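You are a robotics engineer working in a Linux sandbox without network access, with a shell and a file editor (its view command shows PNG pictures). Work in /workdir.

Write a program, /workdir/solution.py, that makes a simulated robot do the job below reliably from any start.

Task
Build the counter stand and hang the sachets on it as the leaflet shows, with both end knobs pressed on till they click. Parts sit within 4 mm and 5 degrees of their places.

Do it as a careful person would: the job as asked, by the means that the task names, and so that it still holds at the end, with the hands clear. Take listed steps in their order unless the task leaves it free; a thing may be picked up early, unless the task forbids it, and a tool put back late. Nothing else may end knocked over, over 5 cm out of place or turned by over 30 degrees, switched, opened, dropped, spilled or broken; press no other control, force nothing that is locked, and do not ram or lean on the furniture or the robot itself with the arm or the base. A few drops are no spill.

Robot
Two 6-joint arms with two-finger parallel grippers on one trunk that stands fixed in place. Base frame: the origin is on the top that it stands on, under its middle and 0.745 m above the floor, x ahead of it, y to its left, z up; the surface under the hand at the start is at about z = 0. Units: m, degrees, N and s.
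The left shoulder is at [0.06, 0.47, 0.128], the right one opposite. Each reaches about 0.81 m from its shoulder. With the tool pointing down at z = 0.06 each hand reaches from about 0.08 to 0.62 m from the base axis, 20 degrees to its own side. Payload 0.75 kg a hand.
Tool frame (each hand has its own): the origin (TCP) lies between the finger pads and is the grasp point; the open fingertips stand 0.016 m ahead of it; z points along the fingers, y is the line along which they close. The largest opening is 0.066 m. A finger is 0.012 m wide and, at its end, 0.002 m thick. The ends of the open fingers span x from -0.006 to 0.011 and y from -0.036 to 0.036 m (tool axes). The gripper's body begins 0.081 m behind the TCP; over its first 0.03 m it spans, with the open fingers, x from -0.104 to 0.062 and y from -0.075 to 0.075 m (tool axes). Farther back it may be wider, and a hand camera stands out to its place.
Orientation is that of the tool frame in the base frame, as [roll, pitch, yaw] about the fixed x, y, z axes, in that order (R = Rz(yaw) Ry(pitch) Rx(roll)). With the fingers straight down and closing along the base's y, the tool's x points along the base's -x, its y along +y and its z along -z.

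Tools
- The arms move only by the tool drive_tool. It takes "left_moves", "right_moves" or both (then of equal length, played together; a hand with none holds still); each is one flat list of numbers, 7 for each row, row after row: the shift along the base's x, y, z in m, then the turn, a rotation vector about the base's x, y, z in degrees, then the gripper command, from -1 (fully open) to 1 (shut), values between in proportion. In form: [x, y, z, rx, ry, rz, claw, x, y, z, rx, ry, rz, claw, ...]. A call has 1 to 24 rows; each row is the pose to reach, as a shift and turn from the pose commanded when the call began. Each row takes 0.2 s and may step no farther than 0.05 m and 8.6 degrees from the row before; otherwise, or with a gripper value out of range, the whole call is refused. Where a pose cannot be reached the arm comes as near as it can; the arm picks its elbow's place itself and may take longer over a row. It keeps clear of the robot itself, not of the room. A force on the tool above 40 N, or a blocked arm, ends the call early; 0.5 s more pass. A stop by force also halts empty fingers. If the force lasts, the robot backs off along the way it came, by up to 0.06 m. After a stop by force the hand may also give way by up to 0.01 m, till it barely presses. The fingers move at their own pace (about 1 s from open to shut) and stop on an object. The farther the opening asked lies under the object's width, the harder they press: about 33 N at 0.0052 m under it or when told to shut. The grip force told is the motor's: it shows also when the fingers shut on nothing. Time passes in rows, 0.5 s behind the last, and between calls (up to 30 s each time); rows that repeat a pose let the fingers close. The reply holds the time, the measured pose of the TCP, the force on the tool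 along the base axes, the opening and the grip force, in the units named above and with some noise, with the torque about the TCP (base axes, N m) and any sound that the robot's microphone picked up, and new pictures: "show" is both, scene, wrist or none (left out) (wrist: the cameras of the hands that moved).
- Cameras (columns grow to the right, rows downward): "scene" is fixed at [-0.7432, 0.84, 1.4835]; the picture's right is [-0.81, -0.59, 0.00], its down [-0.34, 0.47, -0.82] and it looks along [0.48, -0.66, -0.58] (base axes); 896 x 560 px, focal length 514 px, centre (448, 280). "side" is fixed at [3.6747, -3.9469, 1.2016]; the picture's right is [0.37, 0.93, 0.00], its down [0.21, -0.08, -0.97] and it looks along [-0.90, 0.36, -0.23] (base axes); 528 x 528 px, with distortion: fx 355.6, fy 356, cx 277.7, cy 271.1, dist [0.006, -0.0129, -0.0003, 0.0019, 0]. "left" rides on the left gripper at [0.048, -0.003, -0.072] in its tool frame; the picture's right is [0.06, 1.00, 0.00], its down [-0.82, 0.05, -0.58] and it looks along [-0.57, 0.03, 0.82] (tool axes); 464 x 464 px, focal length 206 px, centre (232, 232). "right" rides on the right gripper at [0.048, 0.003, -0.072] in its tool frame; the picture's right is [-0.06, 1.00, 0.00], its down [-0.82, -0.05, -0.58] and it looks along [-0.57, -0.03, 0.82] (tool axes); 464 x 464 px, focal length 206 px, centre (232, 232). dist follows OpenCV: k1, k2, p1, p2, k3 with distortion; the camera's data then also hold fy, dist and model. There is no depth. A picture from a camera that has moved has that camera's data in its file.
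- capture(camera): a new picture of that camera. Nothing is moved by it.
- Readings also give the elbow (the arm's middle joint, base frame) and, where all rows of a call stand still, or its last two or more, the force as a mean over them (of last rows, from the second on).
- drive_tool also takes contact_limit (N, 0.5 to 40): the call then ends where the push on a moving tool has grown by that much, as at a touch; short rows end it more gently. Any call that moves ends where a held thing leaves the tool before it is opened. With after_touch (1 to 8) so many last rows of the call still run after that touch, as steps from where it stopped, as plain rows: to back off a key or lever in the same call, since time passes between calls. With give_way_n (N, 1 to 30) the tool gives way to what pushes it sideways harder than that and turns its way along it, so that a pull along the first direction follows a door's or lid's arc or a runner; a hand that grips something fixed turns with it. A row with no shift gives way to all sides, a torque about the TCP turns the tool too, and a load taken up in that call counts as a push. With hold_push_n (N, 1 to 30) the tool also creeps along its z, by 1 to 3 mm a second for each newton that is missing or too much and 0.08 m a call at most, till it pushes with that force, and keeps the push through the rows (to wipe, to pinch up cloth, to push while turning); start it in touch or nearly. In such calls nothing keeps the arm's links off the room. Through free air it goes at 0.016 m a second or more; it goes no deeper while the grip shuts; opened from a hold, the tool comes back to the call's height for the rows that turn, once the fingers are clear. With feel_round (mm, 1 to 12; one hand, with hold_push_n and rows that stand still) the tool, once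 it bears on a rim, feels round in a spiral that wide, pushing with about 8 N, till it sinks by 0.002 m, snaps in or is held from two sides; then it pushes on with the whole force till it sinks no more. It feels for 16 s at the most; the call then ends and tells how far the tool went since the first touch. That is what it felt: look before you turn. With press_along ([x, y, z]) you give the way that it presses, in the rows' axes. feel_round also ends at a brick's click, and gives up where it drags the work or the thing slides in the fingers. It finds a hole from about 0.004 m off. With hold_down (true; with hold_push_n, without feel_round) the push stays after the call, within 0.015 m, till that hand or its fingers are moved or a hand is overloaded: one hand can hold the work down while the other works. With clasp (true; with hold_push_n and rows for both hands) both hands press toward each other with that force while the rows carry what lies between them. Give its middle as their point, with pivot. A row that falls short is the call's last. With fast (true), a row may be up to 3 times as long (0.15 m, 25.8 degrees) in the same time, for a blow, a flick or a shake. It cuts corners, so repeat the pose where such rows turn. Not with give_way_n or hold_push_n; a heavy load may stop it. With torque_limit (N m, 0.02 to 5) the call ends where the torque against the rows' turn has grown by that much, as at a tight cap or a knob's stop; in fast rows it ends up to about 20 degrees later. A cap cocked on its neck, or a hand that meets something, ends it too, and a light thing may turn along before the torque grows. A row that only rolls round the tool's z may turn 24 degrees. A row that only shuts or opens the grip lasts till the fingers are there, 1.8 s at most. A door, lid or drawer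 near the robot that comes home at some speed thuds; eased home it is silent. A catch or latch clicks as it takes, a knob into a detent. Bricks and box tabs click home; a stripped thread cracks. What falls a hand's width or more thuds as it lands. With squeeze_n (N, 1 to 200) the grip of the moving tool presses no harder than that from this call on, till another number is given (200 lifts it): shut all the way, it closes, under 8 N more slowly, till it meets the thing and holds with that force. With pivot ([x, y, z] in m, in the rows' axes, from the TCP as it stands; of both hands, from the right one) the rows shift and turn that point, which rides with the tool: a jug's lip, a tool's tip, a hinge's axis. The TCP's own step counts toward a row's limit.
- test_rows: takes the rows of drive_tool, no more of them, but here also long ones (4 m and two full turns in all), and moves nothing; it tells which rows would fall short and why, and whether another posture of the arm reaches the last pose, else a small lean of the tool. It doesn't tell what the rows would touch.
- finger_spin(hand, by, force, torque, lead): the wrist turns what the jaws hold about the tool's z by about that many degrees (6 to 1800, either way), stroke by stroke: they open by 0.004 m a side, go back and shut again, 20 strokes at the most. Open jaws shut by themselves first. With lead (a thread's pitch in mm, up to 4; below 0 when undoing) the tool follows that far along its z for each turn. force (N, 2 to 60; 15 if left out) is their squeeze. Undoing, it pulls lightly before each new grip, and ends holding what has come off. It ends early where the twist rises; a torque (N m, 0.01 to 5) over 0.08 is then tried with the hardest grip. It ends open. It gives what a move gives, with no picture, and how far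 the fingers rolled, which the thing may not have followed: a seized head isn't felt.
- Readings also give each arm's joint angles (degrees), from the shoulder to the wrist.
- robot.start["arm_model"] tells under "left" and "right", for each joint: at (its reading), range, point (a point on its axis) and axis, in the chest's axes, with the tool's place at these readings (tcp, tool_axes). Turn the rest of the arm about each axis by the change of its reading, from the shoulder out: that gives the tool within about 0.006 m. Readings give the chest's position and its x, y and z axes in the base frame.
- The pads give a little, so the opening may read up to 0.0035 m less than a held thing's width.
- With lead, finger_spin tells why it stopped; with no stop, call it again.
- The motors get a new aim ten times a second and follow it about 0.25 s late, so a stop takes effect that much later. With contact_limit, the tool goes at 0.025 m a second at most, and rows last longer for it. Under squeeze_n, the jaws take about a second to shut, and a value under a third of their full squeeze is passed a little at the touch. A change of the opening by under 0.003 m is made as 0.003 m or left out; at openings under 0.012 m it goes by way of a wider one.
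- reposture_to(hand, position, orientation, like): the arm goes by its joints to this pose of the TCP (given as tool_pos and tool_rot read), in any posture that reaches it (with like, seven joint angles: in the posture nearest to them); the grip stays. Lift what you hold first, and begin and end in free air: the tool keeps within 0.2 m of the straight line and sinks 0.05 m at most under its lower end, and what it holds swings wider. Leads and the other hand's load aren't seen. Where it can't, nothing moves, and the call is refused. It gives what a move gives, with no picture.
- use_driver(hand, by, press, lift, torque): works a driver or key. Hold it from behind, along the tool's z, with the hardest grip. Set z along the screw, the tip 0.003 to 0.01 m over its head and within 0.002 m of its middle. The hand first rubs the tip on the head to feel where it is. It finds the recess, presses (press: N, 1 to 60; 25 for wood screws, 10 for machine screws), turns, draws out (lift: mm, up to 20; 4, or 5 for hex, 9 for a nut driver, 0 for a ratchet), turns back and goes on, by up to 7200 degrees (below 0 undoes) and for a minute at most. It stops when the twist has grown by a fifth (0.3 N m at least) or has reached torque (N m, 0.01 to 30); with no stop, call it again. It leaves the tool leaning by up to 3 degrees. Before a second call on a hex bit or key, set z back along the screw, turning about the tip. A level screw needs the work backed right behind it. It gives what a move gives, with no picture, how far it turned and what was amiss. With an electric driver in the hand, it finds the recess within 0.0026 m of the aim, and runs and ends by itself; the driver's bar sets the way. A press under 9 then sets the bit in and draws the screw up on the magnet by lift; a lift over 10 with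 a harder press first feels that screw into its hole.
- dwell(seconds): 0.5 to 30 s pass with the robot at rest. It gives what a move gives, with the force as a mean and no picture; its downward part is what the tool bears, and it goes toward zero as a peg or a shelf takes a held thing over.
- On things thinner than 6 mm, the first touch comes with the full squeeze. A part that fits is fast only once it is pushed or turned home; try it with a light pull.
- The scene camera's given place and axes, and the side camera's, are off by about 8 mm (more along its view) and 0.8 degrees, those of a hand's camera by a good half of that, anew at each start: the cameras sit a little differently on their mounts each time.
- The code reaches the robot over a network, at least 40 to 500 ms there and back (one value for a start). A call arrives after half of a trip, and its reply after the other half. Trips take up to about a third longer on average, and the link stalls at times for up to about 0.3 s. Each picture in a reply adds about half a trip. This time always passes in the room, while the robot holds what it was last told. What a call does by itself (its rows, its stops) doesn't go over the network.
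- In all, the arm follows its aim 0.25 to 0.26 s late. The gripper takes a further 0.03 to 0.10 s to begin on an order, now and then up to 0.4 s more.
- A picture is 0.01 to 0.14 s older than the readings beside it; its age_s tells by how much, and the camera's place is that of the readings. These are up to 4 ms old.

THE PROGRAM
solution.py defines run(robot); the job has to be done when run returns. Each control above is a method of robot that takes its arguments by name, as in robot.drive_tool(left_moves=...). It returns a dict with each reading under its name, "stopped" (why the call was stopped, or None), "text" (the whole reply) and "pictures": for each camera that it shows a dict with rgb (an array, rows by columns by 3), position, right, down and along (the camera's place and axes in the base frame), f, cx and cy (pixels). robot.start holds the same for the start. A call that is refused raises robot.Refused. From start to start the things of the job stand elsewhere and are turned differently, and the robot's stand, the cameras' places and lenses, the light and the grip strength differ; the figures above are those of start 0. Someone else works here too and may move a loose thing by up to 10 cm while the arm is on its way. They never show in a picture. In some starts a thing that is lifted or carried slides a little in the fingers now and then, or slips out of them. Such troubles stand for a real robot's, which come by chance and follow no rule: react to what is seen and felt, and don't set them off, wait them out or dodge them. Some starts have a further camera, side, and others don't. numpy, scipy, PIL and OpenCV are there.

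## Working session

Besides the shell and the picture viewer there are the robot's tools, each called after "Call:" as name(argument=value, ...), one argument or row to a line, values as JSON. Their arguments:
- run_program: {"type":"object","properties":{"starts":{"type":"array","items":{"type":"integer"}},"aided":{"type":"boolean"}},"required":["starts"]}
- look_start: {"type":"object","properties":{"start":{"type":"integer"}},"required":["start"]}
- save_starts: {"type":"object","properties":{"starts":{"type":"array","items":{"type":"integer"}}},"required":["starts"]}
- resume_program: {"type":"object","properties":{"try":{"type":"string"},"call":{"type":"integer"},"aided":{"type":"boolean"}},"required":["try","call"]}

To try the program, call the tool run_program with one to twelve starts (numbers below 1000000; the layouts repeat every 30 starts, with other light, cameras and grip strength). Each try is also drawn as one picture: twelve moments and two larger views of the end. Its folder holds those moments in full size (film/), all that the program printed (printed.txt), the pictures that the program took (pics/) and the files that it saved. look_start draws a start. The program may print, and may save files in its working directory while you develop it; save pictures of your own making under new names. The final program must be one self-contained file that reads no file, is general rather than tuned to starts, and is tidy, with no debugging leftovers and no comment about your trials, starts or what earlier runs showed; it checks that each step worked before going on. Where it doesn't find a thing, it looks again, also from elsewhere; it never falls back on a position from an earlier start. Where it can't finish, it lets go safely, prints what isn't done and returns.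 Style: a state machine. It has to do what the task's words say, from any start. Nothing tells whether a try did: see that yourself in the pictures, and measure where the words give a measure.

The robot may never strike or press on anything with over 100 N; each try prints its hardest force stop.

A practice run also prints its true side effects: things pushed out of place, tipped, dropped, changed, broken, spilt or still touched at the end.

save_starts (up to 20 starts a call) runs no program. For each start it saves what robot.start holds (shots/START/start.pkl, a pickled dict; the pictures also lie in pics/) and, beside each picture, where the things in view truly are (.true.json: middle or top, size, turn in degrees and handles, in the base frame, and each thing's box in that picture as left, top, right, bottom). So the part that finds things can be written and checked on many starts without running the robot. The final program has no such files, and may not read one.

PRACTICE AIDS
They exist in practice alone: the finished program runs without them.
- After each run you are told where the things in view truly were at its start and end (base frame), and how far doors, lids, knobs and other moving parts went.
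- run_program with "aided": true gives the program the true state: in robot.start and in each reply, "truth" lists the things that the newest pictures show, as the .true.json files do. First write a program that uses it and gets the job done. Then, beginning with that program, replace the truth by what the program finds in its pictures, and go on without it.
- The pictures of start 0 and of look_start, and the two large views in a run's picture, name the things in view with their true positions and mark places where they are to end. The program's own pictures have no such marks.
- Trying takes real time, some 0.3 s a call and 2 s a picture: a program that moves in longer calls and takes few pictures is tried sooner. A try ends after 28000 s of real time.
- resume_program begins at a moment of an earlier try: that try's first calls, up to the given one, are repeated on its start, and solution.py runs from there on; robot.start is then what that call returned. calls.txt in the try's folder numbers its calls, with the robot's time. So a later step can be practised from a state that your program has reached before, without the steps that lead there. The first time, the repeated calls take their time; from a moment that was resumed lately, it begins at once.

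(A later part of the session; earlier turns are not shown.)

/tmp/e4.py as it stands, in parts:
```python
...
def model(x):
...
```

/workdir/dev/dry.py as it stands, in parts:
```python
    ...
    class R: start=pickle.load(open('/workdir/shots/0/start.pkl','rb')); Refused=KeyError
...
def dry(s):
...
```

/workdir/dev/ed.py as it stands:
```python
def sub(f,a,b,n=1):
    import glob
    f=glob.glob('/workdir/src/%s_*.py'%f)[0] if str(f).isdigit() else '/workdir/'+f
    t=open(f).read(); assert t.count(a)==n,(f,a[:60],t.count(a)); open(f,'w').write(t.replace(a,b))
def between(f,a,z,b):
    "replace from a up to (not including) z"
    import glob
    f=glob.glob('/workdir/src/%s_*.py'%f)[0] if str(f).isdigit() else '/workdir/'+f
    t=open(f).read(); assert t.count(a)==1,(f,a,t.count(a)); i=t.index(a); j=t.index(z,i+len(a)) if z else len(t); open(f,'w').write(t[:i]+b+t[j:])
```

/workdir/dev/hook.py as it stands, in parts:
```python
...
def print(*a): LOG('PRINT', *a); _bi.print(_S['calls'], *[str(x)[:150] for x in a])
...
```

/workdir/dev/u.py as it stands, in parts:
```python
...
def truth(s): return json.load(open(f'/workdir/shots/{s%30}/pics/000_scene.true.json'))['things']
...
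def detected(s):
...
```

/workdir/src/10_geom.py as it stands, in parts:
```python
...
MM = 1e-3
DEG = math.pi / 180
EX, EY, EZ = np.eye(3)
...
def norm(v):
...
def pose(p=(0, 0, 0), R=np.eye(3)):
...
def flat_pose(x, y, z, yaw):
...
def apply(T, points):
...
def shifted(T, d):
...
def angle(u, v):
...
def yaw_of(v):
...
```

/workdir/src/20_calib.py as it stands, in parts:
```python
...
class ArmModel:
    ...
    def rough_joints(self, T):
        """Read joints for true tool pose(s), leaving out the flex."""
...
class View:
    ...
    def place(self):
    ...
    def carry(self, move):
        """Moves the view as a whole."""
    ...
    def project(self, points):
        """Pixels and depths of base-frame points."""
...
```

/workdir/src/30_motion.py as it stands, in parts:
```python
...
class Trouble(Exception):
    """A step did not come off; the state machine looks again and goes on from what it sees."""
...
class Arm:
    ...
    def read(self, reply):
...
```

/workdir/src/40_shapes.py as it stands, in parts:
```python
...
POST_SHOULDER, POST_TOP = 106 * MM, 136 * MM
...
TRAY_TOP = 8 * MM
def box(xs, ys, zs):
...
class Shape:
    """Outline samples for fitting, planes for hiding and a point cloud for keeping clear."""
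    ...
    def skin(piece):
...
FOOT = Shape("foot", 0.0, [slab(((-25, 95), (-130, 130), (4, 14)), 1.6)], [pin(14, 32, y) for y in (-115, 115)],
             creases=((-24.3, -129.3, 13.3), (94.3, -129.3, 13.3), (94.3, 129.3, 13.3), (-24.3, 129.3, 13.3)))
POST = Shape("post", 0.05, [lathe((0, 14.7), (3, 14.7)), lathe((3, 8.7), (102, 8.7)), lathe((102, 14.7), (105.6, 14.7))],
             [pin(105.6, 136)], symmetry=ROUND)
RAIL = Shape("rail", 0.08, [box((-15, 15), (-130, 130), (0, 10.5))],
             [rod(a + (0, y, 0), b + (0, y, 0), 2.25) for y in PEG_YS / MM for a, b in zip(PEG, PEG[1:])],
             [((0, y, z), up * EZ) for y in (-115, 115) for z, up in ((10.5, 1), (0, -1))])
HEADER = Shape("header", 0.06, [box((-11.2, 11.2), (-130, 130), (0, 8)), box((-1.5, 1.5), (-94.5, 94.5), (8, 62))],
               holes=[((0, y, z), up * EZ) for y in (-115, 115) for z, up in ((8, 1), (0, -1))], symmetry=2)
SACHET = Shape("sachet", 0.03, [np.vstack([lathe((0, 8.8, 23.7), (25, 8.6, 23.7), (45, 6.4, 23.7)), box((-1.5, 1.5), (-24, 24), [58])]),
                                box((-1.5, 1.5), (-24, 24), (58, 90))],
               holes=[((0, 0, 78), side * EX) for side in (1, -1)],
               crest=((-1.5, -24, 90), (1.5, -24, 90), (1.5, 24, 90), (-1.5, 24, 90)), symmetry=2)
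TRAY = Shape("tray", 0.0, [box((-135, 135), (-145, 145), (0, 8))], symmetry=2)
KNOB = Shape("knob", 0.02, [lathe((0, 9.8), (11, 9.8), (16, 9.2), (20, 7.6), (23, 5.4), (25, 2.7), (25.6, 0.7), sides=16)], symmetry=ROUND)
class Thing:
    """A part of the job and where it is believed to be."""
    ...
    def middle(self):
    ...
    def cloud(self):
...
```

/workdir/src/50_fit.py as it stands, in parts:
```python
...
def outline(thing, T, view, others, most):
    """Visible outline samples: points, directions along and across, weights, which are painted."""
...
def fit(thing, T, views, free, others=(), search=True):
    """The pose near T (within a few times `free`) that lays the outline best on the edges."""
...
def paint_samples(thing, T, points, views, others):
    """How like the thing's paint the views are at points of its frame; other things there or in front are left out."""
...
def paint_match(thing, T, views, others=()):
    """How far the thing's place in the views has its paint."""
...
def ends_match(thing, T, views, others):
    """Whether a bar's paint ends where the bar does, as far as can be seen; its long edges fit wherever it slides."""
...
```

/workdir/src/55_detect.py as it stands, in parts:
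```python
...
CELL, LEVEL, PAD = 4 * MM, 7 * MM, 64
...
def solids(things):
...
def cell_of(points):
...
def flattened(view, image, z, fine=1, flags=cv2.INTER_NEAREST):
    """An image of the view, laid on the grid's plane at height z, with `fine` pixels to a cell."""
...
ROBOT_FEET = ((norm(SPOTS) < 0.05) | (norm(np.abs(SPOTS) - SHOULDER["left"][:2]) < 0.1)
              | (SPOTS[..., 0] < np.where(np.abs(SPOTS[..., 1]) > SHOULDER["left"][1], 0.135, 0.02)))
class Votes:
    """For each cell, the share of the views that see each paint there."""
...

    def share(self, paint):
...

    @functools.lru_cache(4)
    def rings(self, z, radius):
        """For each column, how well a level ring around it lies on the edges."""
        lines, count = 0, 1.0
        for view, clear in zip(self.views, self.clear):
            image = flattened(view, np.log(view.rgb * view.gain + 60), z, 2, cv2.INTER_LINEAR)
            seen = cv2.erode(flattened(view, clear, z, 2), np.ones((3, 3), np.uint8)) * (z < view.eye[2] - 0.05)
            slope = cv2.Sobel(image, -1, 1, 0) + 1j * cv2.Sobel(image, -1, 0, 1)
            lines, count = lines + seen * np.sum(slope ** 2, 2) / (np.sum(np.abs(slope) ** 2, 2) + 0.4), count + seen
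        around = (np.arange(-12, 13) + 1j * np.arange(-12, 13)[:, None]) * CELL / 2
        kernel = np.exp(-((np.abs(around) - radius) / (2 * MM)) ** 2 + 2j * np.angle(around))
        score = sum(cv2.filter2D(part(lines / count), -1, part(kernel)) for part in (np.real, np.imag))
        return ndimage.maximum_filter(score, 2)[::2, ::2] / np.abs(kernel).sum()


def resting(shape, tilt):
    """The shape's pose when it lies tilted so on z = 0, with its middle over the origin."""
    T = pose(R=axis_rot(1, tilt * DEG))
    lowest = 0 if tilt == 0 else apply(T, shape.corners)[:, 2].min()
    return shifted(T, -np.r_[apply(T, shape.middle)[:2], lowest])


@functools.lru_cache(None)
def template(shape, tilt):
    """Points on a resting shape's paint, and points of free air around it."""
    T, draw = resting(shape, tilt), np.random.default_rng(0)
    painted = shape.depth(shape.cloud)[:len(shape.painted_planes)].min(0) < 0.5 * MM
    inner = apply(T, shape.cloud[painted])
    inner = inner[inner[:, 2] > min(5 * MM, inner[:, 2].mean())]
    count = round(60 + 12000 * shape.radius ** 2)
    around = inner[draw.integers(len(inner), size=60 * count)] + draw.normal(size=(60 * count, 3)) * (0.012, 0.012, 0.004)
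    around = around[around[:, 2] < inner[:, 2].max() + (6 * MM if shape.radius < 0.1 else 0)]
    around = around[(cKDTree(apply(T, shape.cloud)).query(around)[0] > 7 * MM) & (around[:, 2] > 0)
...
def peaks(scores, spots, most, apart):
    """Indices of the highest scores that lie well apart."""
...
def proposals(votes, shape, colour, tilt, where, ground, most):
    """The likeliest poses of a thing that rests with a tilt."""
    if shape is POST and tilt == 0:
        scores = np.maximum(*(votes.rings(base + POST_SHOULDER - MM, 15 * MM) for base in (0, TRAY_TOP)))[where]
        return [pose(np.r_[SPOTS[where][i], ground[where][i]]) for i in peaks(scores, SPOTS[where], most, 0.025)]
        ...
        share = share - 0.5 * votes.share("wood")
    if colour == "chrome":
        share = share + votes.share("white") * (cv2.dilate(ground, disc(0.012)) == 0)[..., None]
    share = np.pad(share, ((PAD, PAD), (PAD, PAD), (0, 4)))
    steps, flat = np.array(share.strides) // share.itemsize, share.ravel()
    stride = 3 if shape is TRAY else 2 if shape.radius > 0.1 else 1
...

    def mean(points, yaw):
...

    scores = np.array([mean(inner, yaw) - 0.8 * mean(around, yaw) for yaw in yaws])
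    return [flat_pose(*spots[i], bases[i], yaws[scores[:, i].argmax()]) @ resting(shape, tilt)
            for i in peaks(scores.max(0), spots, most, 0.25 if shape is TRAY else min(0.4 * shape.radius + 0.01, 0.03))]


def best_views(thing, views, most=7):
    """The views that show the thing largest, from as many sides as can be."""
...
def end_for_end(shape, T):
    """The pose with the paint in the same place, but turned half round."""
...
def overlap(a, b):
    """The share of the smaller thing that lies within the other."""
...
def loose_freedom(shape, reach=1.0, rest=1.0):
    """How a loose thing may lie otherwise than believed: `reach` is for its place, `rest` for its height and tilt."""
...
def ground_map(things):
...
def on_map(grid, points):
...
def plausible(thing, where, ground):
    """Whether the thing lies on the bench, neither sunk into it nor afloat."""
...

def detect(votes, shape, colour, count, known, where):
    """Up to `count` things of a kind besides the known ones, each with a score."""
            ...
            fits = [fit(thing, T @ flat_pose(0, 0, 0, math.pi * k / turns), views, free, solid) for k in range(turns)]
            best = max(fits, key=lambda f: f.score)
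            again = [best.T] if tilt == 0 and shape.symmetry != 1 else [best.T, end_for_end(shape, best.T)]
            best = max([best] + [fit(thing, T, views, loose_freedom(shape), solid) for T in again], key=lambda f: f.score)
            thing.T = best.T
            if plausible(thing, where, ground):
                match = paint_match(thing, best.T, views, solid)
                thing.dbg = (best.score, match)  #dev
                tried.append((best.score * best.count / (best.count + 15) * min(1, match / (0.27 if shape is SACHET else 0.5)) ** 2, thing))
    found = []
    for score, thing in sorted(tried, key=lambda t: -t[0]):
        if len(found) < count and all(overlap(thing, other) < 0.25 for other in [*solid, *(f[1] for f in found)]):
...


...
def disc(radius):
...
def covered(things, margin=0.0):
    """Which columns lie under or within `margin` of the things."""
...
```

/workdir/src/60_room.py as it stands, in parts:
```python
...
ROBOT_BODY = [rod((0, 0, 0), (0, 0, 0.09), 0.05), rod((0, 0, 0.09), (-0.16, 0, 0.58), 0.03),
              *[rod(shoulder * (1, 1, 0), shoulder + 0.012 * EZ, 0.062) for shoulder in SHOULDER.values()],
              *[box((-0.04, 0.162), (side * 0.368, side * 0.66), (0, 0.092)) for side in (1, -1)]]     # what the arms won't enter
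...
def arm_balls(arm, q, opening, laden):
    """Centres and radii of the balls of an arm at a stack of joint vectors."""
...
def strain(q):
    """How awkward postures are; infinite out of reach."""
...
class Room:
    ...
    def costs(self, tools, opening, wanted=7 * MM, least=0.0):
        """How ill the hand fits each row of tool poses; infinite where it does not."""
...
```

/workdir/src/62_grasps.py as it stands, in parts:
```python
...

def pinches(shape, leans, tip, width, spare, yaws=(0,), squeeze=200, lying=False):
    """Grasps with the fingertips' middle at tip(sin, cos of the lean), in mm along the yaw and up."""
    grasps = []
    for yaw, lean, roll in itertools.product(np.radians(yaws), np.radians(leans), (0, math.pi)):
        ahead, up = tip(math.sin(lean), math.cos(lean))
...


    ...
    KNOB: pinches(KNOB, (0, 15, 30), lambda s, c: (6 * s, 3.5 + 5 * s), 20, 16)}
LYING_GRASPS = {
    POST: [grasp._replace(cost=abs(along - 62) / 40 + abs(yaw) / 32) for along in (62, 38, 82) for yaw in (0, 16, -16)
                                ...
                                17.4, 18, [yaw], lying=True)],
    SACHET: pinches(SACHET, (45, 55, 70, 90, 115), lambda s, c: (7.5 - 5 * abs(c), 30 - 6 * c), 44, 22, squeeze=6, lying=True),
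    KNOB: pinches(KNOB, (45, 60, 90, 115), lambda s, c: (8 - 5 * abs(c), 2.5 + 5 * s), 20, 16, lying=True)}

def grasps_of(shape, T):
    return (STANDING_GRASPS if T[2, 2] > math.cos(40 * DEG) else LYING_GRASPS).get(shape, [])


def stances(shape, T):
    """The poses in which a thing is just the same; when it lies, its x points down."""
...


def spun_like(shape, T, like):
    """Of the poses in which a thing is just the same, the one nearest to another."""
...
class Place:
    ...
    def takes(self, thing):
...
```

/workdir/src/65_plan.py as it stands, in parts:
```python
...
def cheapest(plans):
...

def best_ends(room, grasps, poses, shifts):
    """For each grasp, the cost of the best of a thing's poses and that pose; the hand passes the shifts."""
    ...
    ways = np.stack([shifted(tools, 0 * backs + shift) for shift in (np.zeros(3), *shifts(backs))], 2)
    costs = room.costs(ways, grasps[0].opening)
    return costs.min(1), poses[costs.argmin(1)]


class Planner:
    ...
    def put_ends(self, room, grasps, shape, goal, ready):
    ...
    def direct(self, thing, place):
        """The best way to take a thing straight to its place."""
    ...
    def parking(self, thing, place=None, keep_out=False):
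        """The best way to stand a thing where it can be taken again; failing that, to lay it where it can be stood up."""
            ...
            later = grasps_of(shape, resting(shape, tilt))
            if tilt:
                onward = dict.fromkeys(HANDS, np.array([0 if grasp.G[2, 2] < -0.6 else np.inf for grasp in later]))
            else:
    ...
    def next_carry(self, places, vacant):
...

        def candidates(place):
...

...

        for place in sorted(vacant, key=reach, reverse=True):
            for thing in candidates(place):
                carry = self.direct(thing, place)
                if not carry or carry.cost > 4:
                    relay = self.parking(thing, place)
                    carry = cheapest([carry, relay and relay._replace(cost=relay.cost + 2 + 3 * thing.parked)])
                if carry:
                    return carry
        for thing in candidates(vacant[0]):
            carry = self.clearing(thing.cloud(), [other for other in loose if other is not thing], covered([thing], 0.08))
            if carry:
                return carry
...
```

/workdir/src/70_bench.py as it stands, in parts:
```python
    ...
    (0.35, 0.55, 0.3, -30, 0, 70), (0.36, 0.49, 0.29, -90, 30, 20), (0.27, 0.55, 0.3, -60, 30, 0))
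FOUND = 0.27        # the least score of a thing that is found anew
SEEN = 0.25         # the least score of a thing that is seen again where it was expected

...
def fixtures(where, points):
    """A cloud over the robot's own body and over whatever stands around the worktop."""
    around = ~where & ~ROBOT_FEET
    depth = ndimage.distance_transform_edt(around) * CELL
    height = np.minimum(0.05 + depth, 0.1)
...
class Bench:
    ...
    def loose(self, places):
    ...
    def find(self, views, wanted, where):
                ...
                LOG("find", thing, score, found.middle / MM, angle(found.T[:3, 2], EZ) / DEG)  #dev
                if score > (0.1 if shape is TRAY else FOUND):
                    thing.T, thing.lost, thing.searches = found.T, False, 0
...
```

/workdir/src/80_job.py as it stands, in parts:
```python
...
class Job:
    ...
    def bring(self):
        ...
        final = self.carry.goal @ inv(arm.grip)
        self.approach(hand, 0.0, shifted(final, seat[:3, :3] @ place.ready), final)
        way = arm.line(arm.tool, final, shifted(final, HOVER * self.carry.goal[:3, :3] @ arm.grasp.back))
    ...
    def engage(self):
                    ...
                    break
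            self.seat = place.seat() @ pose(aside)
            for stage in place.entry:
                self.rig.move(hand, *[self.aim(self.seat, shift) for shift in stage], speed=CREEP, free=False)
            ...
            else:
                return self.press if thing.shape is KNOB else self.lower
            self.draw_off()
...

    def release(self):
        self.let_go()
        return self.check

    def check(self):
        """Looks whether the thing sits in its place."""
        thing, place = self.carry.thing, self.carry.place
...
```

View /workdir/v/a.png

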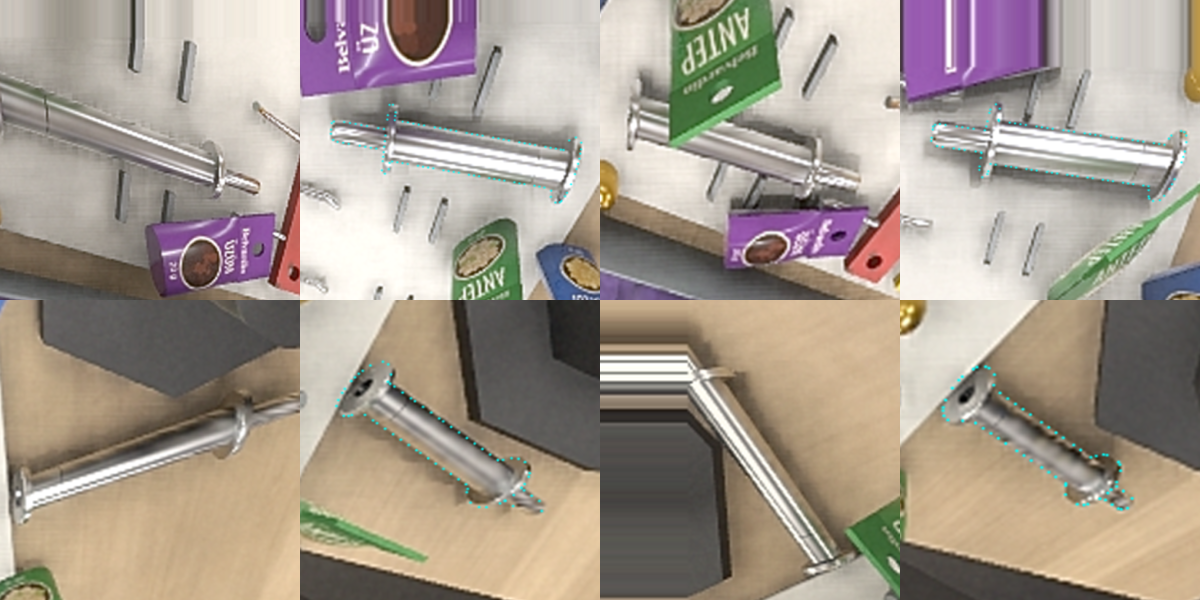

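```bash
cd /workdir && python - <<'P'
exec(open('dev/ed.py').read())
between(55,'''    @functools.lru_cache(4)
    def rings''','''def resting(''','''    @functools.lru_cache(4)
    def grain(self, z):
        """At height z, how the views' edges run: complex numbers of twice the angle across them, two to a cell."""
        lines, count = 0, 1.0
        for view, clear in zip(self.views, self.clear):
            image = flattened(view, np.log(view.rgb * view.gain + 60), z, 2, cv2.INTER_LINEAR)
            seen = cv2.erode(flattened(view, clear, z, 2), np.ones((3, 3), np.uint8)) * (z < view.eye[2] - 0.05)
            slope = cv2.Sobel(image, -1, 0, 1) + 1j * cv2.Sobel(image, -1, 1, 0)
            lines, count = lines + seen * np.sum(slope ** 2, 2) / (np.sum(np.abs(slope) ** 2, 2) + 0.4), count + seen
        return lines / count

    def lined(self, z, pattern):
        """For each column, how well the edges around it at height z run as pattern(x + iy) has them."""
        kernel = pattern((np.arange(-36, 37)[:, None] + 1j * np.arange(-36, 37)) * CELL / 2)
        score = sum(cv2.filter2D(part(self.grain(z)), -1, part(kernel)) for part in (np.real, np.imag))
        return ndimage.maximum_filter(score, 2)[::2, ::2] / np.abs(kernel).sum()


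def ring_pattern(around):
    """The top flange of a standing post."""
    return np.exp(-((np.abs(around) - 15 * MM) / (2 * MM)) ** 2 + 2j * np.angle(around))


def streak_pattern(yaw, around):
    """The shaft of a lying post, from the post's middle; its flanges lie across it."""
    along, across = (part(around * np.exp(-1j * yaw)) for part in (np.real, np.imag))
    shaft = (np.abs(along + 15 * MM) < 48 * MM) & (np.abs(across) < 11 * MM)
    beyond = (np.abs(along + 75 * MM) < 9 * MM) & (np.abs(across) < 15 * MM)
    return (1.5 * beyond - shaft) * np.exp(2j * yaw)


''')
sub(55,"votes.rings(base + POST_SHOULDER - MM, 15 * MM)","votes.lined(base + POST_SHOULDER - MM, ring_pattern)")
sub(55,'''    return [flat_pose(*spots[i], bases[i], yaws''','''    if colour == "chrome":
        streaks = [votes.lined(TRAY_TOP + 12 * MM, functools.partial(streak_pattern, yaw))[tuple(cells.T)] for yaw in yaws]
        scores = 0.5 * scores + 1.5 * np.array(streaks)
    return [flat_pose(*spots[i], bases[i], yaws''')
between(55,'''            best = max(fits, key=lambda f: f.score)
''','''    found = []
''','''            best = max(fits, key=lambda f: f.score)
            again = [best.T] if tilt == 0 and shape.symmetry != 1 else [best.T, end_for_end(shape, best.T)]
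            for result in [best] + [fit(thing, T, views, free, solid) for T in again]:
                thing = Thing(shape, colour, result.T)
                if plausible(thing, where, ground):
                    tried.append((merit(thing, result, views, solid), thing))
''')
sub(55,'''def detect(votes''','''def merit(thing, result, views, others):
    """How well a fit explains the views: by the edges, by the paint, by a bar's ends and by the foot's lettering."""
    match = paint_match(thing, thing.T, views, others) / (0.27 if thing.shape is SACHET else 0.5)
    score = result.score * result.count / (result.count + 15) * min(1, match) ** 2
    if thing.shape is FOOT:
        lettering = paint_samples(Thing(FOOT, "yellow", thing.T), thing.T, FOOT_LETTERING, views, others)
        return score * (0.85 + min(np.mean(np.r_[0, lettering]), 0.15))
    return score * (1 if thing.shape not in (RAIL, HEADER) or ends_match(thing, thing.T, views, others) else 0.7)


def detect(votes''')
sub(40,'''POST = Shape("post"''','''FOOT_LETTERING = box((62, 65, 68), np.linspace(-80, 80, 33), [14]) * MM
POST = Shape("post"''')
sub(70,'''FOUND = 0.27        # the least score of a thing that is found anew
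''','''FOUND = {TRAY: 0.1, FOOT: 0.27, RAIL: 0.27, HEADER: 0.27, SACHET: 0.21, POST: 0.33, KNOB: 0.27}      # least scores of new finds
''')
sub(70,"if score > (0.1 if shape is TRAY else FOUND):","if score > FOUND[shape]:")
P
cat > /tmp/v3.py <<'P'
exec(open('/workdir/dev/u.py').read())
for s in (0,1):
    m,V,th,D=detected(s); t=[t for t in th if t.shape is FOOT][0]; vs=best_views(t,V)
    print([round(float(paint_samples(Thing(FOOT,'yellow',t.T),t.T,box([x],np.linspace(-80,80,33),[14])*MM,vs,[]).mean()),2) for x in range(50,82,3)])
for s in (5,12,7,21,19):
    m,V,th,D=detected(s); kn=[t for t in th if t.colour!='chrome']
    vo=Votes(V,kn); g=ground_map(kn)
    vac=D['where']&~covered([t for t in solids(kn) if t.shape in (RAIL,HEADER,POST)]); vac&=cv2.erode(D['where'].astype(np.uint8),disc(.024))>0
    for base in np.unique(g): print(s,base,[(np.int32(apply(T,POST.middle)[:2]/MM).tolist(),round(yaw_of(T[:3,2])/DEG)) for T in proposals(vo,POST,'chrome',90,vac&(g==base),g,4)])
    print('   ',[(round(sc,2),np.int32(t.middle/MM).tolist()) for sc,t in detect(vo,POST,'chrome',4,kn,D['where'])])
P
python /tmp/v3.py
```

```text
[0.0, 0.0, 0.0, 0.0, 0.0, 0.21, 0.23, 0.26, 0.03, 0.0, 0.0]
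[0.0, 0.0, 0.0, 0.0, 0.01, 0.28, 0.35, 0.35, 0.05, 0.0, 0.0]
5 0.0 [([524, 76], -105), ([671, -516], -90), ([671, -43], -90), ([224, 300], -90)]
5 0.008 [([324, -439], 0), ([292, -439], 180), ([356, -431], 0), ([276, 176], 90)]
5 0.014 [([336, 84], 180)]
    [(0.47, [281, 190, 75]), (0.45, [321, -440, 22]), (0.21, [536, 82, 12]), (0.21, [692, -40, 16])]
12 0.0 [([240, 20], -90), ([112, -343], 165), ([240, 52], 90), ([144, -352], 0)]
12 0.008 [([184, -416], -90), ([308, 196], 90), ([308, 280], 90), ([444, 316], -90)]
12 0.014 [([240, -27], -90)]
    [(0.48, [110, -347, 14]), (0.47, [237, 16, 16]), (0.23, [457, 283, 31]), (0.21, [302, 253, 15])]
7 0.0 [([332, 528], 90), ([328, 496], -90), ([332, 560], 90), ([328, 464], -90)]
7 0.008 [([348, 368], -75), ([231, 384], -90), ([488, 224], 90), ([235, 224], 90)]
7 0.014 []
    [(0.5, [226, -398, 76]), (0.38, [327, 523, 15]), (0.24, [534, 128, 14]), (0.18, [508, 258, 30])]
21 0.0 [([164, -307], 180), ([216, 68], -75), ([196, -307], 0), ([208, 100], 105)]
21 0.008 [([352, 248], 90), ([496, 232], 90), ([492, 172], 105), ([260, -392], 105)]
21 0.014 [([235, 4], -75)]
    [(0.49, [164, -305, 13]), (0.42, [218, 64, 16]), (0.33, [509, 168, 20]), (0.24, [500, 205, 30])]
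19 0.0 [([148, 272], 180), ([180, 276], 0), ([520, 144], -105), ([115, 272], 180)]
19 0.008 [([316, -375], 90), ([316, 240], 90), ([316, 208], -90), ([352, -219], 90)]
19 0.014 []
    [(0.49, [150, 271, 13]), (0.49, [237, -307, 75]), (0.33, [525, 197, 15]), (0.2, [343, -252, 26])]
```

```bash
cd /workdir && python - <<'P'
exec(open('dev/ed.py').read())
sub(40,"box((62, 65, 68)","box((65, 68, 71)")
sub(70,"POST: 0.33","POST: 0.34")
sub(62,"def pinches(shape, leans, tip, width, spare, yaws=(0,), squeeze=200, lying=False):","def pinches(shape, leans, tip, width, spare, yaws=(0,), rolls=(0, 180), squeeze=200, lying=False):")
sub(62,"itertools.product(np.radians(yaws), np.radians(leans), (0, math.pi))","itertools.product(np.radians(yaws), np.radians(leans), np.radians(rolls))")
sub(62,'''    SACHET: pinches(SACHET, (45, 55''','''    HEADER: [grasp for yaw in (0, 25, -25, 45, -45)
             for grasp in pinches(HEADER, [90], lambda s, c: (-3 - abs(yaw) / 7, 4), 8, 10, [yaw], (90, -90), lying=True)],
    SACHET: pinches(SACHET, (45, 55''')
sub(62,'''def stances(shape, T):''','''def underhand(shape, grasp):
    """Whether a finger is under the thing when that is upright, so that it is let go once it is on its pins."""
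    return shape is HEADER and grasp.lying


def stances(shape, T):''')
sub(65,'''        seat = place.seat()
        return self.put_ends(room, grasps, place.shape, seat, seat[:3, :3] @ place.ready)''','''        short = place.entry[-1][-1] * any(underhand(place.shape, grasp) for grasp in grasps)
        seat = place.seat() @ pose(short)
        return self.put_ends(room, grasps, place.shape, seat, seat[:3, :3] @ (place.ready - short))''')
sub(65,'''            if tilt:
                onward''','''            if tilt and shape is not HEADER:
                onward''')
sub(80,'''        self.approach(hand, 0.0, shifted(final, seat[:3, :3] @ place.ready), final)''','''        self.approach(hand, 0.0, shifted(final, apply(seat, place.ready) - self.carry.goal[:3, 3]), final)''')
sub(80,'''                return self.press if thing.shape is KNOB else self.lower''','''                return self.press if thing.shape is KNOB else self.release if underhand(thing.shape, self.carry.grasp) else self.lower''')
sub(80,'''    def release(self):
        self.let_go()
''','''    def release(self):
        thing = self.carry.thing
        self.let_go()
        if underhand(thing.shape, self.carry.grasp):
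            thing.T = spun_like(thing.shape, self.carry.place.seat(), thing.T)
''')
P
python - <<'P'
exec(open('/workdir/dev/u.py').read())
print([(s,t['name'],np.int32(np.array(t['centre'])/MM).tolist(),t['tilt']) for s in range(30) for t in truth(s) if t['tilt']>10 and ('header' in t['name'] or 'rail' in t['name'])])
P
(python dev/study.py 2 27 > /tmp/a.txt & python dev/study.py 5 12; wait; cat /tmp/a.txt); python dev/dry.py -v 0 | tail -7
```

```text
[(0, 'header sign', [533, -302, 7], 100)]
5 62s trays 2 purple sachet at [ 376 -484   15] off [-1 -4 -4] tilt -1 yaw 14 | low: purple sachet 0.25 [ 377 -485   14]_
12 62s trays 2 | low:
2 59s trays 2 | low:
27 62s trays 2 red rail at [409 477  14] off [-2 58  0] tilt 0 yaw 0 | low: red rail 0.30 [408 476  14]
blue sachet step 7, blue sachet left lean 24 cost 1.6 22s
purple sachet step 7, purple sachet left lean 12 cost 1.4 22s
green sachet step 7, green sachet right lean 0 cost 1.3 23s
yellow header step 8, yellow header right lean 90 cost 2.2 24s
gold knob step 9, gold knob left lean 15 cost 0.3 27s
gold knob step 9, gold knob right lean 15 cost 0.1 31s
0 n22 419s cpu32 Ls_>(8,10):0.6 slider(5.3 280,-67,66) slidel(3.7 339,-26,34) Rs_>(8,-14):2.0 slider(2.2 275,-67,0) Lp:0.0 Rp:0.0 Lr:0.2 Ls:0.9 Rs:1.0 Rs:1.0 Rs:0.9 Lp:0.1 Rp:0.0 Rr:0.2 Rs:1.4 Ls:1.6 Ls:1.4 Rs:1.3 Rh_:2.2 Lk:0.3 Rk:0.1
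```

```bash
cd /workdir && cat > /tmp/v4.py <<'P'
exec(open('/workdir/dev/u.py').read())
m,V,th,D=detected(27); kn=[t for t in th if t.shape in (TRAY,FOOT)]
vo=Votes(V); g=ground_map(kn); w=~ROBOT_FEET
for base in np.unique(g): print(base,[(np.int32(apply(T,RAIL.middle)[:2]/MM).tolist(),round(yaw_of(T[:3,0])/DEG)) for T in proposals(vo,RAIL,'red',0,w&(g==base),g,5)])
print([(round(sc,2),np.int32(t.middle/MM).tolist()) for sc,t in detect(vo,RAIL,'red',4,kn,w)])
t=Thing(RAIL,'red',[t for t in th if t.shape is RAIL and t.T[1,3]>0][0].T@pose((0,.06,0))); vs=best_views(t,V); f=fit(t,t.T,vs,loose_freedom(RAIL),solids(kn)); t.T=f.T
print(t.middle/MM,f.score,merit(t,f,vs,solids(kn)),plausible(t,w,g))
sh=vo.share('red'); c=cell_of(np.array([.435,.25,0]))
print(np.int32(100*sh[c[0]-6:c[0]+6,c[1]:c[1]+80:3,1:4].max((0,2))))
P
python /tmp/v4.py
```

```text
0.0 [([460, 496], 6), ([412, 496], -174), ([452, 528], 6), ([412, 528], 180), ([428, -416], -174)]
0.008 [([468, -263], 0), ([420, -263], 180), ([468, -296], 0), ([420, -231], 180), ([420, -296], 180)]
0.014 []
[(0.64, [418, -264, 15]), (0.3, [409, 477, 15])]
[413.41  415.704  15.422] 0.561523324746323 0.5476699532476473 True
[ 0  6  6 20 65 65 65 70 74 74 76 78 78 78 70 78 76 78 78 80 82 82 86 86 86 66 23]
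```

```bash
cd /workdir && python - <<'P'
exec(open('dev/ed.py').read())
between(55,'''    return [flat_pose(*spots[i], bases[i], yaws''','''def best_views''','''    distinct = []
    for i in peaks(scores.max(0), spots, 6 * most, 0.25 if shape is TRAY else min(0.4 * shape.radius + 0.01, 0.03)):
        thing = Thing(shape, colour, flat_pose(*spots[i], bases[i], yaws[scores[:, i].argmax()]) @ resting(shape, tilt))
        if len(distinct) < most and all(overlap(thing, other) < 0.4 for other in distinct):
            distinct.append(thing)
    return [thing.T for thing in distinct]


''')
P
(python dev/study.py 27 0 > /tmp/a.txt & python dev/study.py 5 19; wait; cat /tmp/a.txt); (python dev/dry.py 2 27 > /tmp/a.txt & python dev/dry.py 5 12; wait; cat /tmp/a.txt)
```

```text
5 60s trays 2 purple sachet at [ 376 -484   15] off [-1 -4 -4] tilt -1 yaw 14 | low: purple sachet 0.25 [ 377 -485   14]_
19 57s trays 2 | low:
27 61s trays 2 | low:
0 63s trays 2 | low:
5 n23 364s cpu30 slidel(11.0 379,-50,151) slider(10.8 340,58,98) slidel(7.5 348,-23,61) slidel(5.7 371,-4,48) Rs>(16,-30):0.0 slider(3.5 289,-73,0) Rh>(16,-27):0.6 Ls>(9,-16):3.2 Rk>(9,-31):0.5 ## no way was found to do step 7, purple sachet
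12 n14 185s cpu23 Rp_>(8,6):0.7 slider(6.3 282,-99,86) slider(4.6 358,-21,36) slider(2.8 290,-67,0) Rk>(12,-18):0.0 ## no way was found to do step 5, chrome post
2 n24 404s cpu29 slider(10.6 370,-46,48) Rp>(17,-34):0.0 Rs>(11,-30):0.0 slider(7.7 288,-114,0) Ls>(7,-19):3.4 Ls_>(10,0):4.1 Lk>(13,-19):3.1
27 n19 281s cpu28 slidel(6.0 408,79,42) slidel(4.2 304,18,-12) slidel(1.8 277,29,0) Ls_>(9,12):3.5 Rh>(14,-21):1.2 ## no way was found to do step 7, purple sachet
```

```bash
cd /workdir && cat > dev/whyg.py <<'P'
# why can a thing not be taken at the end of a dry run:  python dev/whyg.py S
exec(open('/workdir/dev/dry.py').read().split('if __name__')[0])
def explain(job,thing,n=6):
    print('  ',thing,np.int32(thing.middle/MM),'axis yaw',round(yaw_of(thing.T[:3,2])/DEG),'tilt',round(angle(thing.T[:3,2],EZ)/DEG))
    L=[('body',np.vstack([Shape.skin(p) for p in ROBOT_BODY])),('fix',job.bench.fixtures)]+[(str(t),t.cloud()) for t in job.bench.present() if t is not thing]
    trees=[(n,cKDTree(c)) for n,c in L]; R=[]; g0=ground_map(job.bench.things)
    for hand,arm in job.arms.items():
        for g in grasps_of(thing.shape,thing.T):
            for T in stances(thing.shape,thing.T):
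                q=arm.model.rough_joints(np.array([shifted(T@g.G,z*EZ) for z in (0,.025,.055)])); st=strain(q).max()
                if np.isnan(q).any(): continue
                c,r=arm_balls(arm,q,g.opening,False); near=[(round((t.query(c)[0]-r).min()/MM),nm,int((t.query(c)[0]-r).argmin()%len(r))) for nm,t in trees]
                near.append((round((c[...,2]-on_map(g0,c)+.006-r).min()/MM),'ground',0))
                R.append((min(near)[0]-30*np.isinf(st),hand,'lean',round(angle(g.G[:3,2],-EZ)/DEG),'st %.1f'%st,np.int32(q[0]/DEG).tolist(),sorted(near)[:2]))
    for r in sorted(R,key=lambda r:-r[0])[:n]: print('     ',*r)
for s in [int(a) for a in sys.argv[1:] if a[0]!='-']:
    job,V=dry(s)
    for t in job.bench.loose(job.places):
        if job.vacant() and job.vacant()[0].takes(t): explain(job,t)
P
(python dev/whyg.py 27 12 > /tmp/a.txt & python dev/whyg.py 5; wait; cat /tmp/a.txt) | cut -c1-200
```

```text
5 n23 364s cpu30 slidel(11.0 379,-50,151) slider(10.8 340,58,98) slidel(7.5 348,-23,61) slidel(5.7 371,-4,48) Rs>(16,-30):0.0 slider(3.5 289,-73,0) Rh>(16,-27):0.6 Ls>(9,-16):3.2 Rk>(9,-31):0.5 ## no 
   purple sachet [ 376 -484   15] axis yaw -146 tilt 93
      -7 right lean 115 st 0.2 [-1, 24, 101, 0, 80, 137] [(-7, 'fix', 21), (-1, 'ground', 0)]
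      -7 right lean 115 st 0.0 [0, 25, 100, 0, 80, -41] [(-7, 'fix', 50), (-1, 'ground', 0)]
      -13 right lean 90 st 0.0 [-9, 13, 115, 17, 60, -56] [(-13, 'fix', 61), (-2, 'ground', 0)]
      -14 right lean 70 st 0.1 [-18, 8, 127, 39, 48, -79] [(-14, 'fix', 74), (-2, 'ground', 0)]
      -15 right lean 90 st 0.2 [-10, 13, 116, 17, 59, 123] [(-15, 'fix', 60), (-2, 'ground', 0)]
      -16 right lean 55 st 0.3 [-25, 8, 135, 62, 47, -104] [(-16, 'fix', 73), (-1, 'ground', 0)]
27 n19 281s cpu27 slidel(6.0 408,79,42) slidel(4.2 304,18,-12) slidel(1.8 277,29,0) Ls_>(9,12):3.5 Rh>(14,-21):1.2 ## no way was found to do step 7, purple sachet
   purple sachet [227 566   6] axis yaw 94 tilt 92
      -3 left lean 90 st 0.2 [25, -14, 150, 2, 44, 112] [(-3, 'body', 61), (-3, 'fix', 61)]
      -4 left lean 90 st 0.1 [27, -14, 150, 2, 44, -66] [(-4, 'body', 60), (-4, 'fix', 60)]
      -9 left lean 115 st 0.4 [0, -14, 154, 36, 46, -119] [(-9, 'body', 67), (-8, 'fix', 67)]
      -9 left lean 115 st 0.3 [-2, -13, 154, 36, 46, 58] [(-9, 'body', 54), (-9, 'fix', 54)]
      -11 left lean 70 st 0.3 [42, -5, 144, -15, 56, 140] [(-11, 'body', 61), (-11, 'fix', 61)]
      -14 left lean 70 st 0.0 [43, -4, 144, -15, 56, -38] [(-14, 'body', 60), (-13, 'fix', 60)]
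12 n14 185s cpu23 Rp_>(8,6):0.7 slider(6.3 282,-99,86) slider(4.6 358,-21,36) slider(2.8 290,-67,0) Rk>(12,-18):0.0 ## no way was found to do step 5, chrome post
   chrome post [ 110 -347   14] axis yaw 170 tilt 89
      -1 right lean 60 st 0.1 [107, -6, 151, -22, 63, -50] [(-1, 'body', 23), (0, 'fix', 23)]
      -1 right lean 60 st 0.3 [105, -7, 151, -23, 64, 128] [(-1, 'body', 48), (0, 'fix', 48)]
      -3 right lean 75 st 0.1 [92, -13, 152, -13, 59, -69] [(-3, 'body', 23), (-2, 'fix', 23)]
      -3 right lean 75 st 0.2 [90, -13, 152, -13, 59, 109] [(-3, 'body', 48), (-2, 'fix', 48)]
      -4 right lean 60 st 0.2 [101, -7, 153, -25, 62, -53] [(-4, 'body', 23), (-3, 'fix', 21)]
      -4 right lean 60 st 0.3 [100, -8, 153, -26, 62, 125] [(-4, 'body', 48), (-3, 'fix', 50)]
```

```bash
cd /workdir && python - <<'P'
exec(open('dev/ed.py').read())
between(62,'LYING_GRASPS = {','def grasps_of','''LYING_GRASPS = {        # those off the middle or leaning aside are for things in tight spots
    POST: [grasp._replace(cost=abs(along - 62) / 40 + abs(yaw) / 25) for along in (62, 30, 84) for yaw in (0, 15, -15, 26, -26)
           for grasp in pinches(POST, (45, 60, 75, 90, 115), lambda s, c: (12 - 0.28 * abs(yaw) - (3 if yaw else 5) * abs(c), along - 10 * c),
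                                17.4, 18 - abs(yaw) / 5, [yaw], lying=True)],
    HEADER: [grasp for yaw in (0, 25, -25, 45, -45)
             for grasp in pinches(HEADER, [90], lambda s, c: (-3 - abs(yaw) / 7, 4), 8, 10, [yaw], (90, -90), lying=True)],
    SACHET: [grasp._replace(cost=abs(along - 30) / 10 + abs(yaw) / 6) for along in (30, 44) for yaw in (0, 7, -7)
             for grasp in pinches(SACHET, (45, 55, 70, 90, 115), lambda s, c: (7.5 - 0.3 * abs(yaw) - 5 * abs(c), along - 6 * c),
                                  44, 22 - abs(yaw), [yaw], squeeze=6, lying=True)],
    KNOB: [grasp._replace(cost=abs(yaw) / 10) for yaw in (0, 14, -14)
           for grasp in pinches(KNOB, (45, 60, 90, 115), lambda s, c: (8 - 0.25 * abs(yaw) - 5 * abs(c), 2.5 + 5 * s), 20, 16, [yaw], lying=True)]}


''')
sub(65,"costs = room.costs(ways, grasps[0].opening)\n","costs = np.array([room.costs(way, grasp.opening) for way, grasp in zip(ways, grasps)])\n")
P
(python dev/whyg.py 27 12 > /tmp/a.txt & python dev/whyg.py 5; wait; cat /tmp/a.txt) | cut -c1-250
```

```text
5 n23 364s cpu31 slidel(11.0 379,-50,151) slider(10.8 340,58,98) slidel(7.5 348,-23,61) slidel(5.7 371,-4,48) Rs>(16,-30):0.0 slider(3.5 289,-73,0) Rh>(16,-27):0.6 Ls>(9,-16):3.2 Rk>(9,-31):0.5 ## no way was found to do step 7, purple sachet
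   purple sachet [ 376 -484   15] axis yaw -146 tilt 93
      -4 right lean 115 st 0.3 [1, 21, 104, -3, 76, 143] [(-4, 'fix', 18), (5, 'ground', 0)]
      -4 right lean 115 st 0.0 [1, 22, 103, -3, 76, -35] [(-4, 'fix', 47), (5, 'ground', 0)]
      -6 right lean 115 st 0.2 [0, 19, 107, -3, 75, 142] [(-6, 'fix', 19), (5, 'ground', 0)]
      -6 right lean 115 st 0.0 [0, 20, 106, -3, 75, -36] [(-6, 'fix', 46), (5, 'ground', 0)]
      -7 right lean 115 st 0.2 [-1, 24, 101, 0, 80, 137] [(-7, 'fix', 21), (-1, 'ground', 0)]
      -7 right lean 115 st 0.0 [0, 25, 100, 0, 80, -41] [(-7, 'fix', 50), (-1, 'ground', 0)]
27 n25 444s cpu73 slidel(6.0 408,79,42) slidel(4.2 304,18,-12) slidel(1.8 277,29,0) Ls_>(9,12):3.5 Rh>(14,-21):1.2 Ls_>(8,15):7.5 Rk_>(9,16):5.3 Lk>(12,-8):2.7
12 n23 385s cpu33 Rp_>(8,6):0.7 slider(6.3 282,-99,86) slider(4.6 358,-21,36) slider(2.8 290,-67,0) Ls>(10,-15):3.2 Lk>(13,-17):2.8
```

```bash
cd /workdir && cat > /tmp/v5.py <<'P'
exec(open('/workdir/dev/u.py').read())
m,V,th,D=detected(5); t=[t for t in th if t.colour=='purple' and not t.upright][0]
F=fixtures(D['where'],D['points']); F=F[norm((F-t.middle)[:,:2])<.09]
print([(r['name'],r['centre'],r['size']) for r in truth(5) if 'bin' in r['name'] or 'tray' in r['name'] or r['tilt']>20])
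print(np.int32(F[np.argsort(-F[:,1])[:12]]/MM).tolist())
ims=[]
for v in best_views(t,V)[:4]:
    im=cv2.resize(v.rgb,None,fx=3,fy=3,interpolation=cv2.INTER_CUBIC)
    for p in (v.project(F[F[:,1]>F[:,1].max()-.012])[0]+.5)*3: cv2.circle(im,tuple(np.int32(p)),1,(255,0,255),-1)
    o=outline(t,t.T,v,[],400)
    for p in (v.project(o[0])[0]+.5)*3: cv2.circle(im,tuple(np.int32(p)),1,(0,255,255),-1)
    c=v.project(t.middle)[0]*3; ims.append(cv2.getRectSubPix(im,(360,360),tuple(map(float,c))))
cv2.imwrite('v/a.png',np.hstack(ims)[...,::-1])
P
python /tmp/v5.py
```

```text
[('raisin sachet', [0.378, -0.48, 0.02], [0.048, 0.02, 0.09]), ('post', [0.326, -0.44, 0.023], [0.03, 0.03, 0.136])]
[[296, -516, 21], [296, -516, 37], [296, -516, 54], [304, -516, 21], [312, -516, 21], [304, -516, 54], [304, -516, 37], [312, -516, 37], [320, -516, 37], [320, -516, 21], [312, -516, 54], [320, -516, 54]]
```

View /workdir/v/a.png

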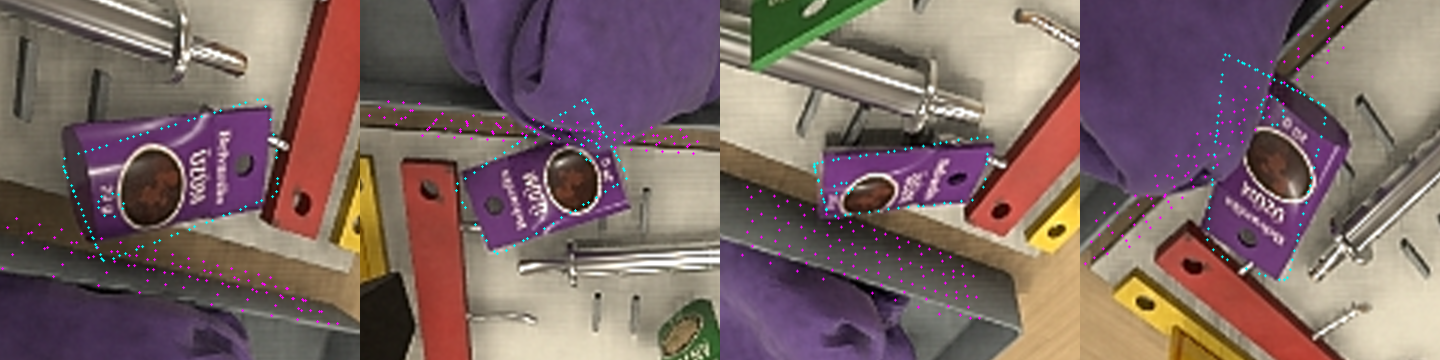

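```bash
cd /workdir && python - <<'P'
exec(open('dev/ed.py').read())
sub(70,'''    around = ~where & ~ROBOT_FEET
''','''    around = ndimage.binary_erosion(~where, iterations=2, border_value=1) & ~ROBOT_FEET
''')
sub(65,'''def best_ends(''','''def lies_on(upper, lower):
    return not upper.upright and upper.middle[2] > lower.middle[2] and np.sum(covered([upper]) & covered([lower])) > 10


def best_ends(''')
sub(65,'''            for thing in candidates(place):
                carry = self.direct(thing, place)
''','''            for thing in candidates(place):
                carry = cheapest(self.parking(other, keep_out=covered([thing], 0.05)) for other in loose if lies_on(other, thing))
                if carry:
                    return carry
                carry = self.direct(thing, place)
''')
sub(65,'''                return carry
        raise Trouble("no way was found to do %s" % vacant[0])''','''                return carry
        for thing in candidates(vacant[0]):
            thing.lost = True
        raise Trouble("no way was found to do %s" % vacant[0])''')
P
python dev/whyg.py 5 | cut -c1-250; sh dev/build.sh dev
```

```text
5 n28 482s cpu68 slidel(11.0 379,-50,151) slider(10.8 340,58,98) slidel(7.5 348,-23,61) slidel(5.7 371,-4,48) Rs>(16,-30):0.0 slider(3.5 289,-73,0) Rs_>(6,-16):4.8 Rs_>(10,-16):6.2 Rh>(16,-27):0.6 Ls>(9,-16):3.2 Lk>(13,-18):2.9
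2828 solution.py
```

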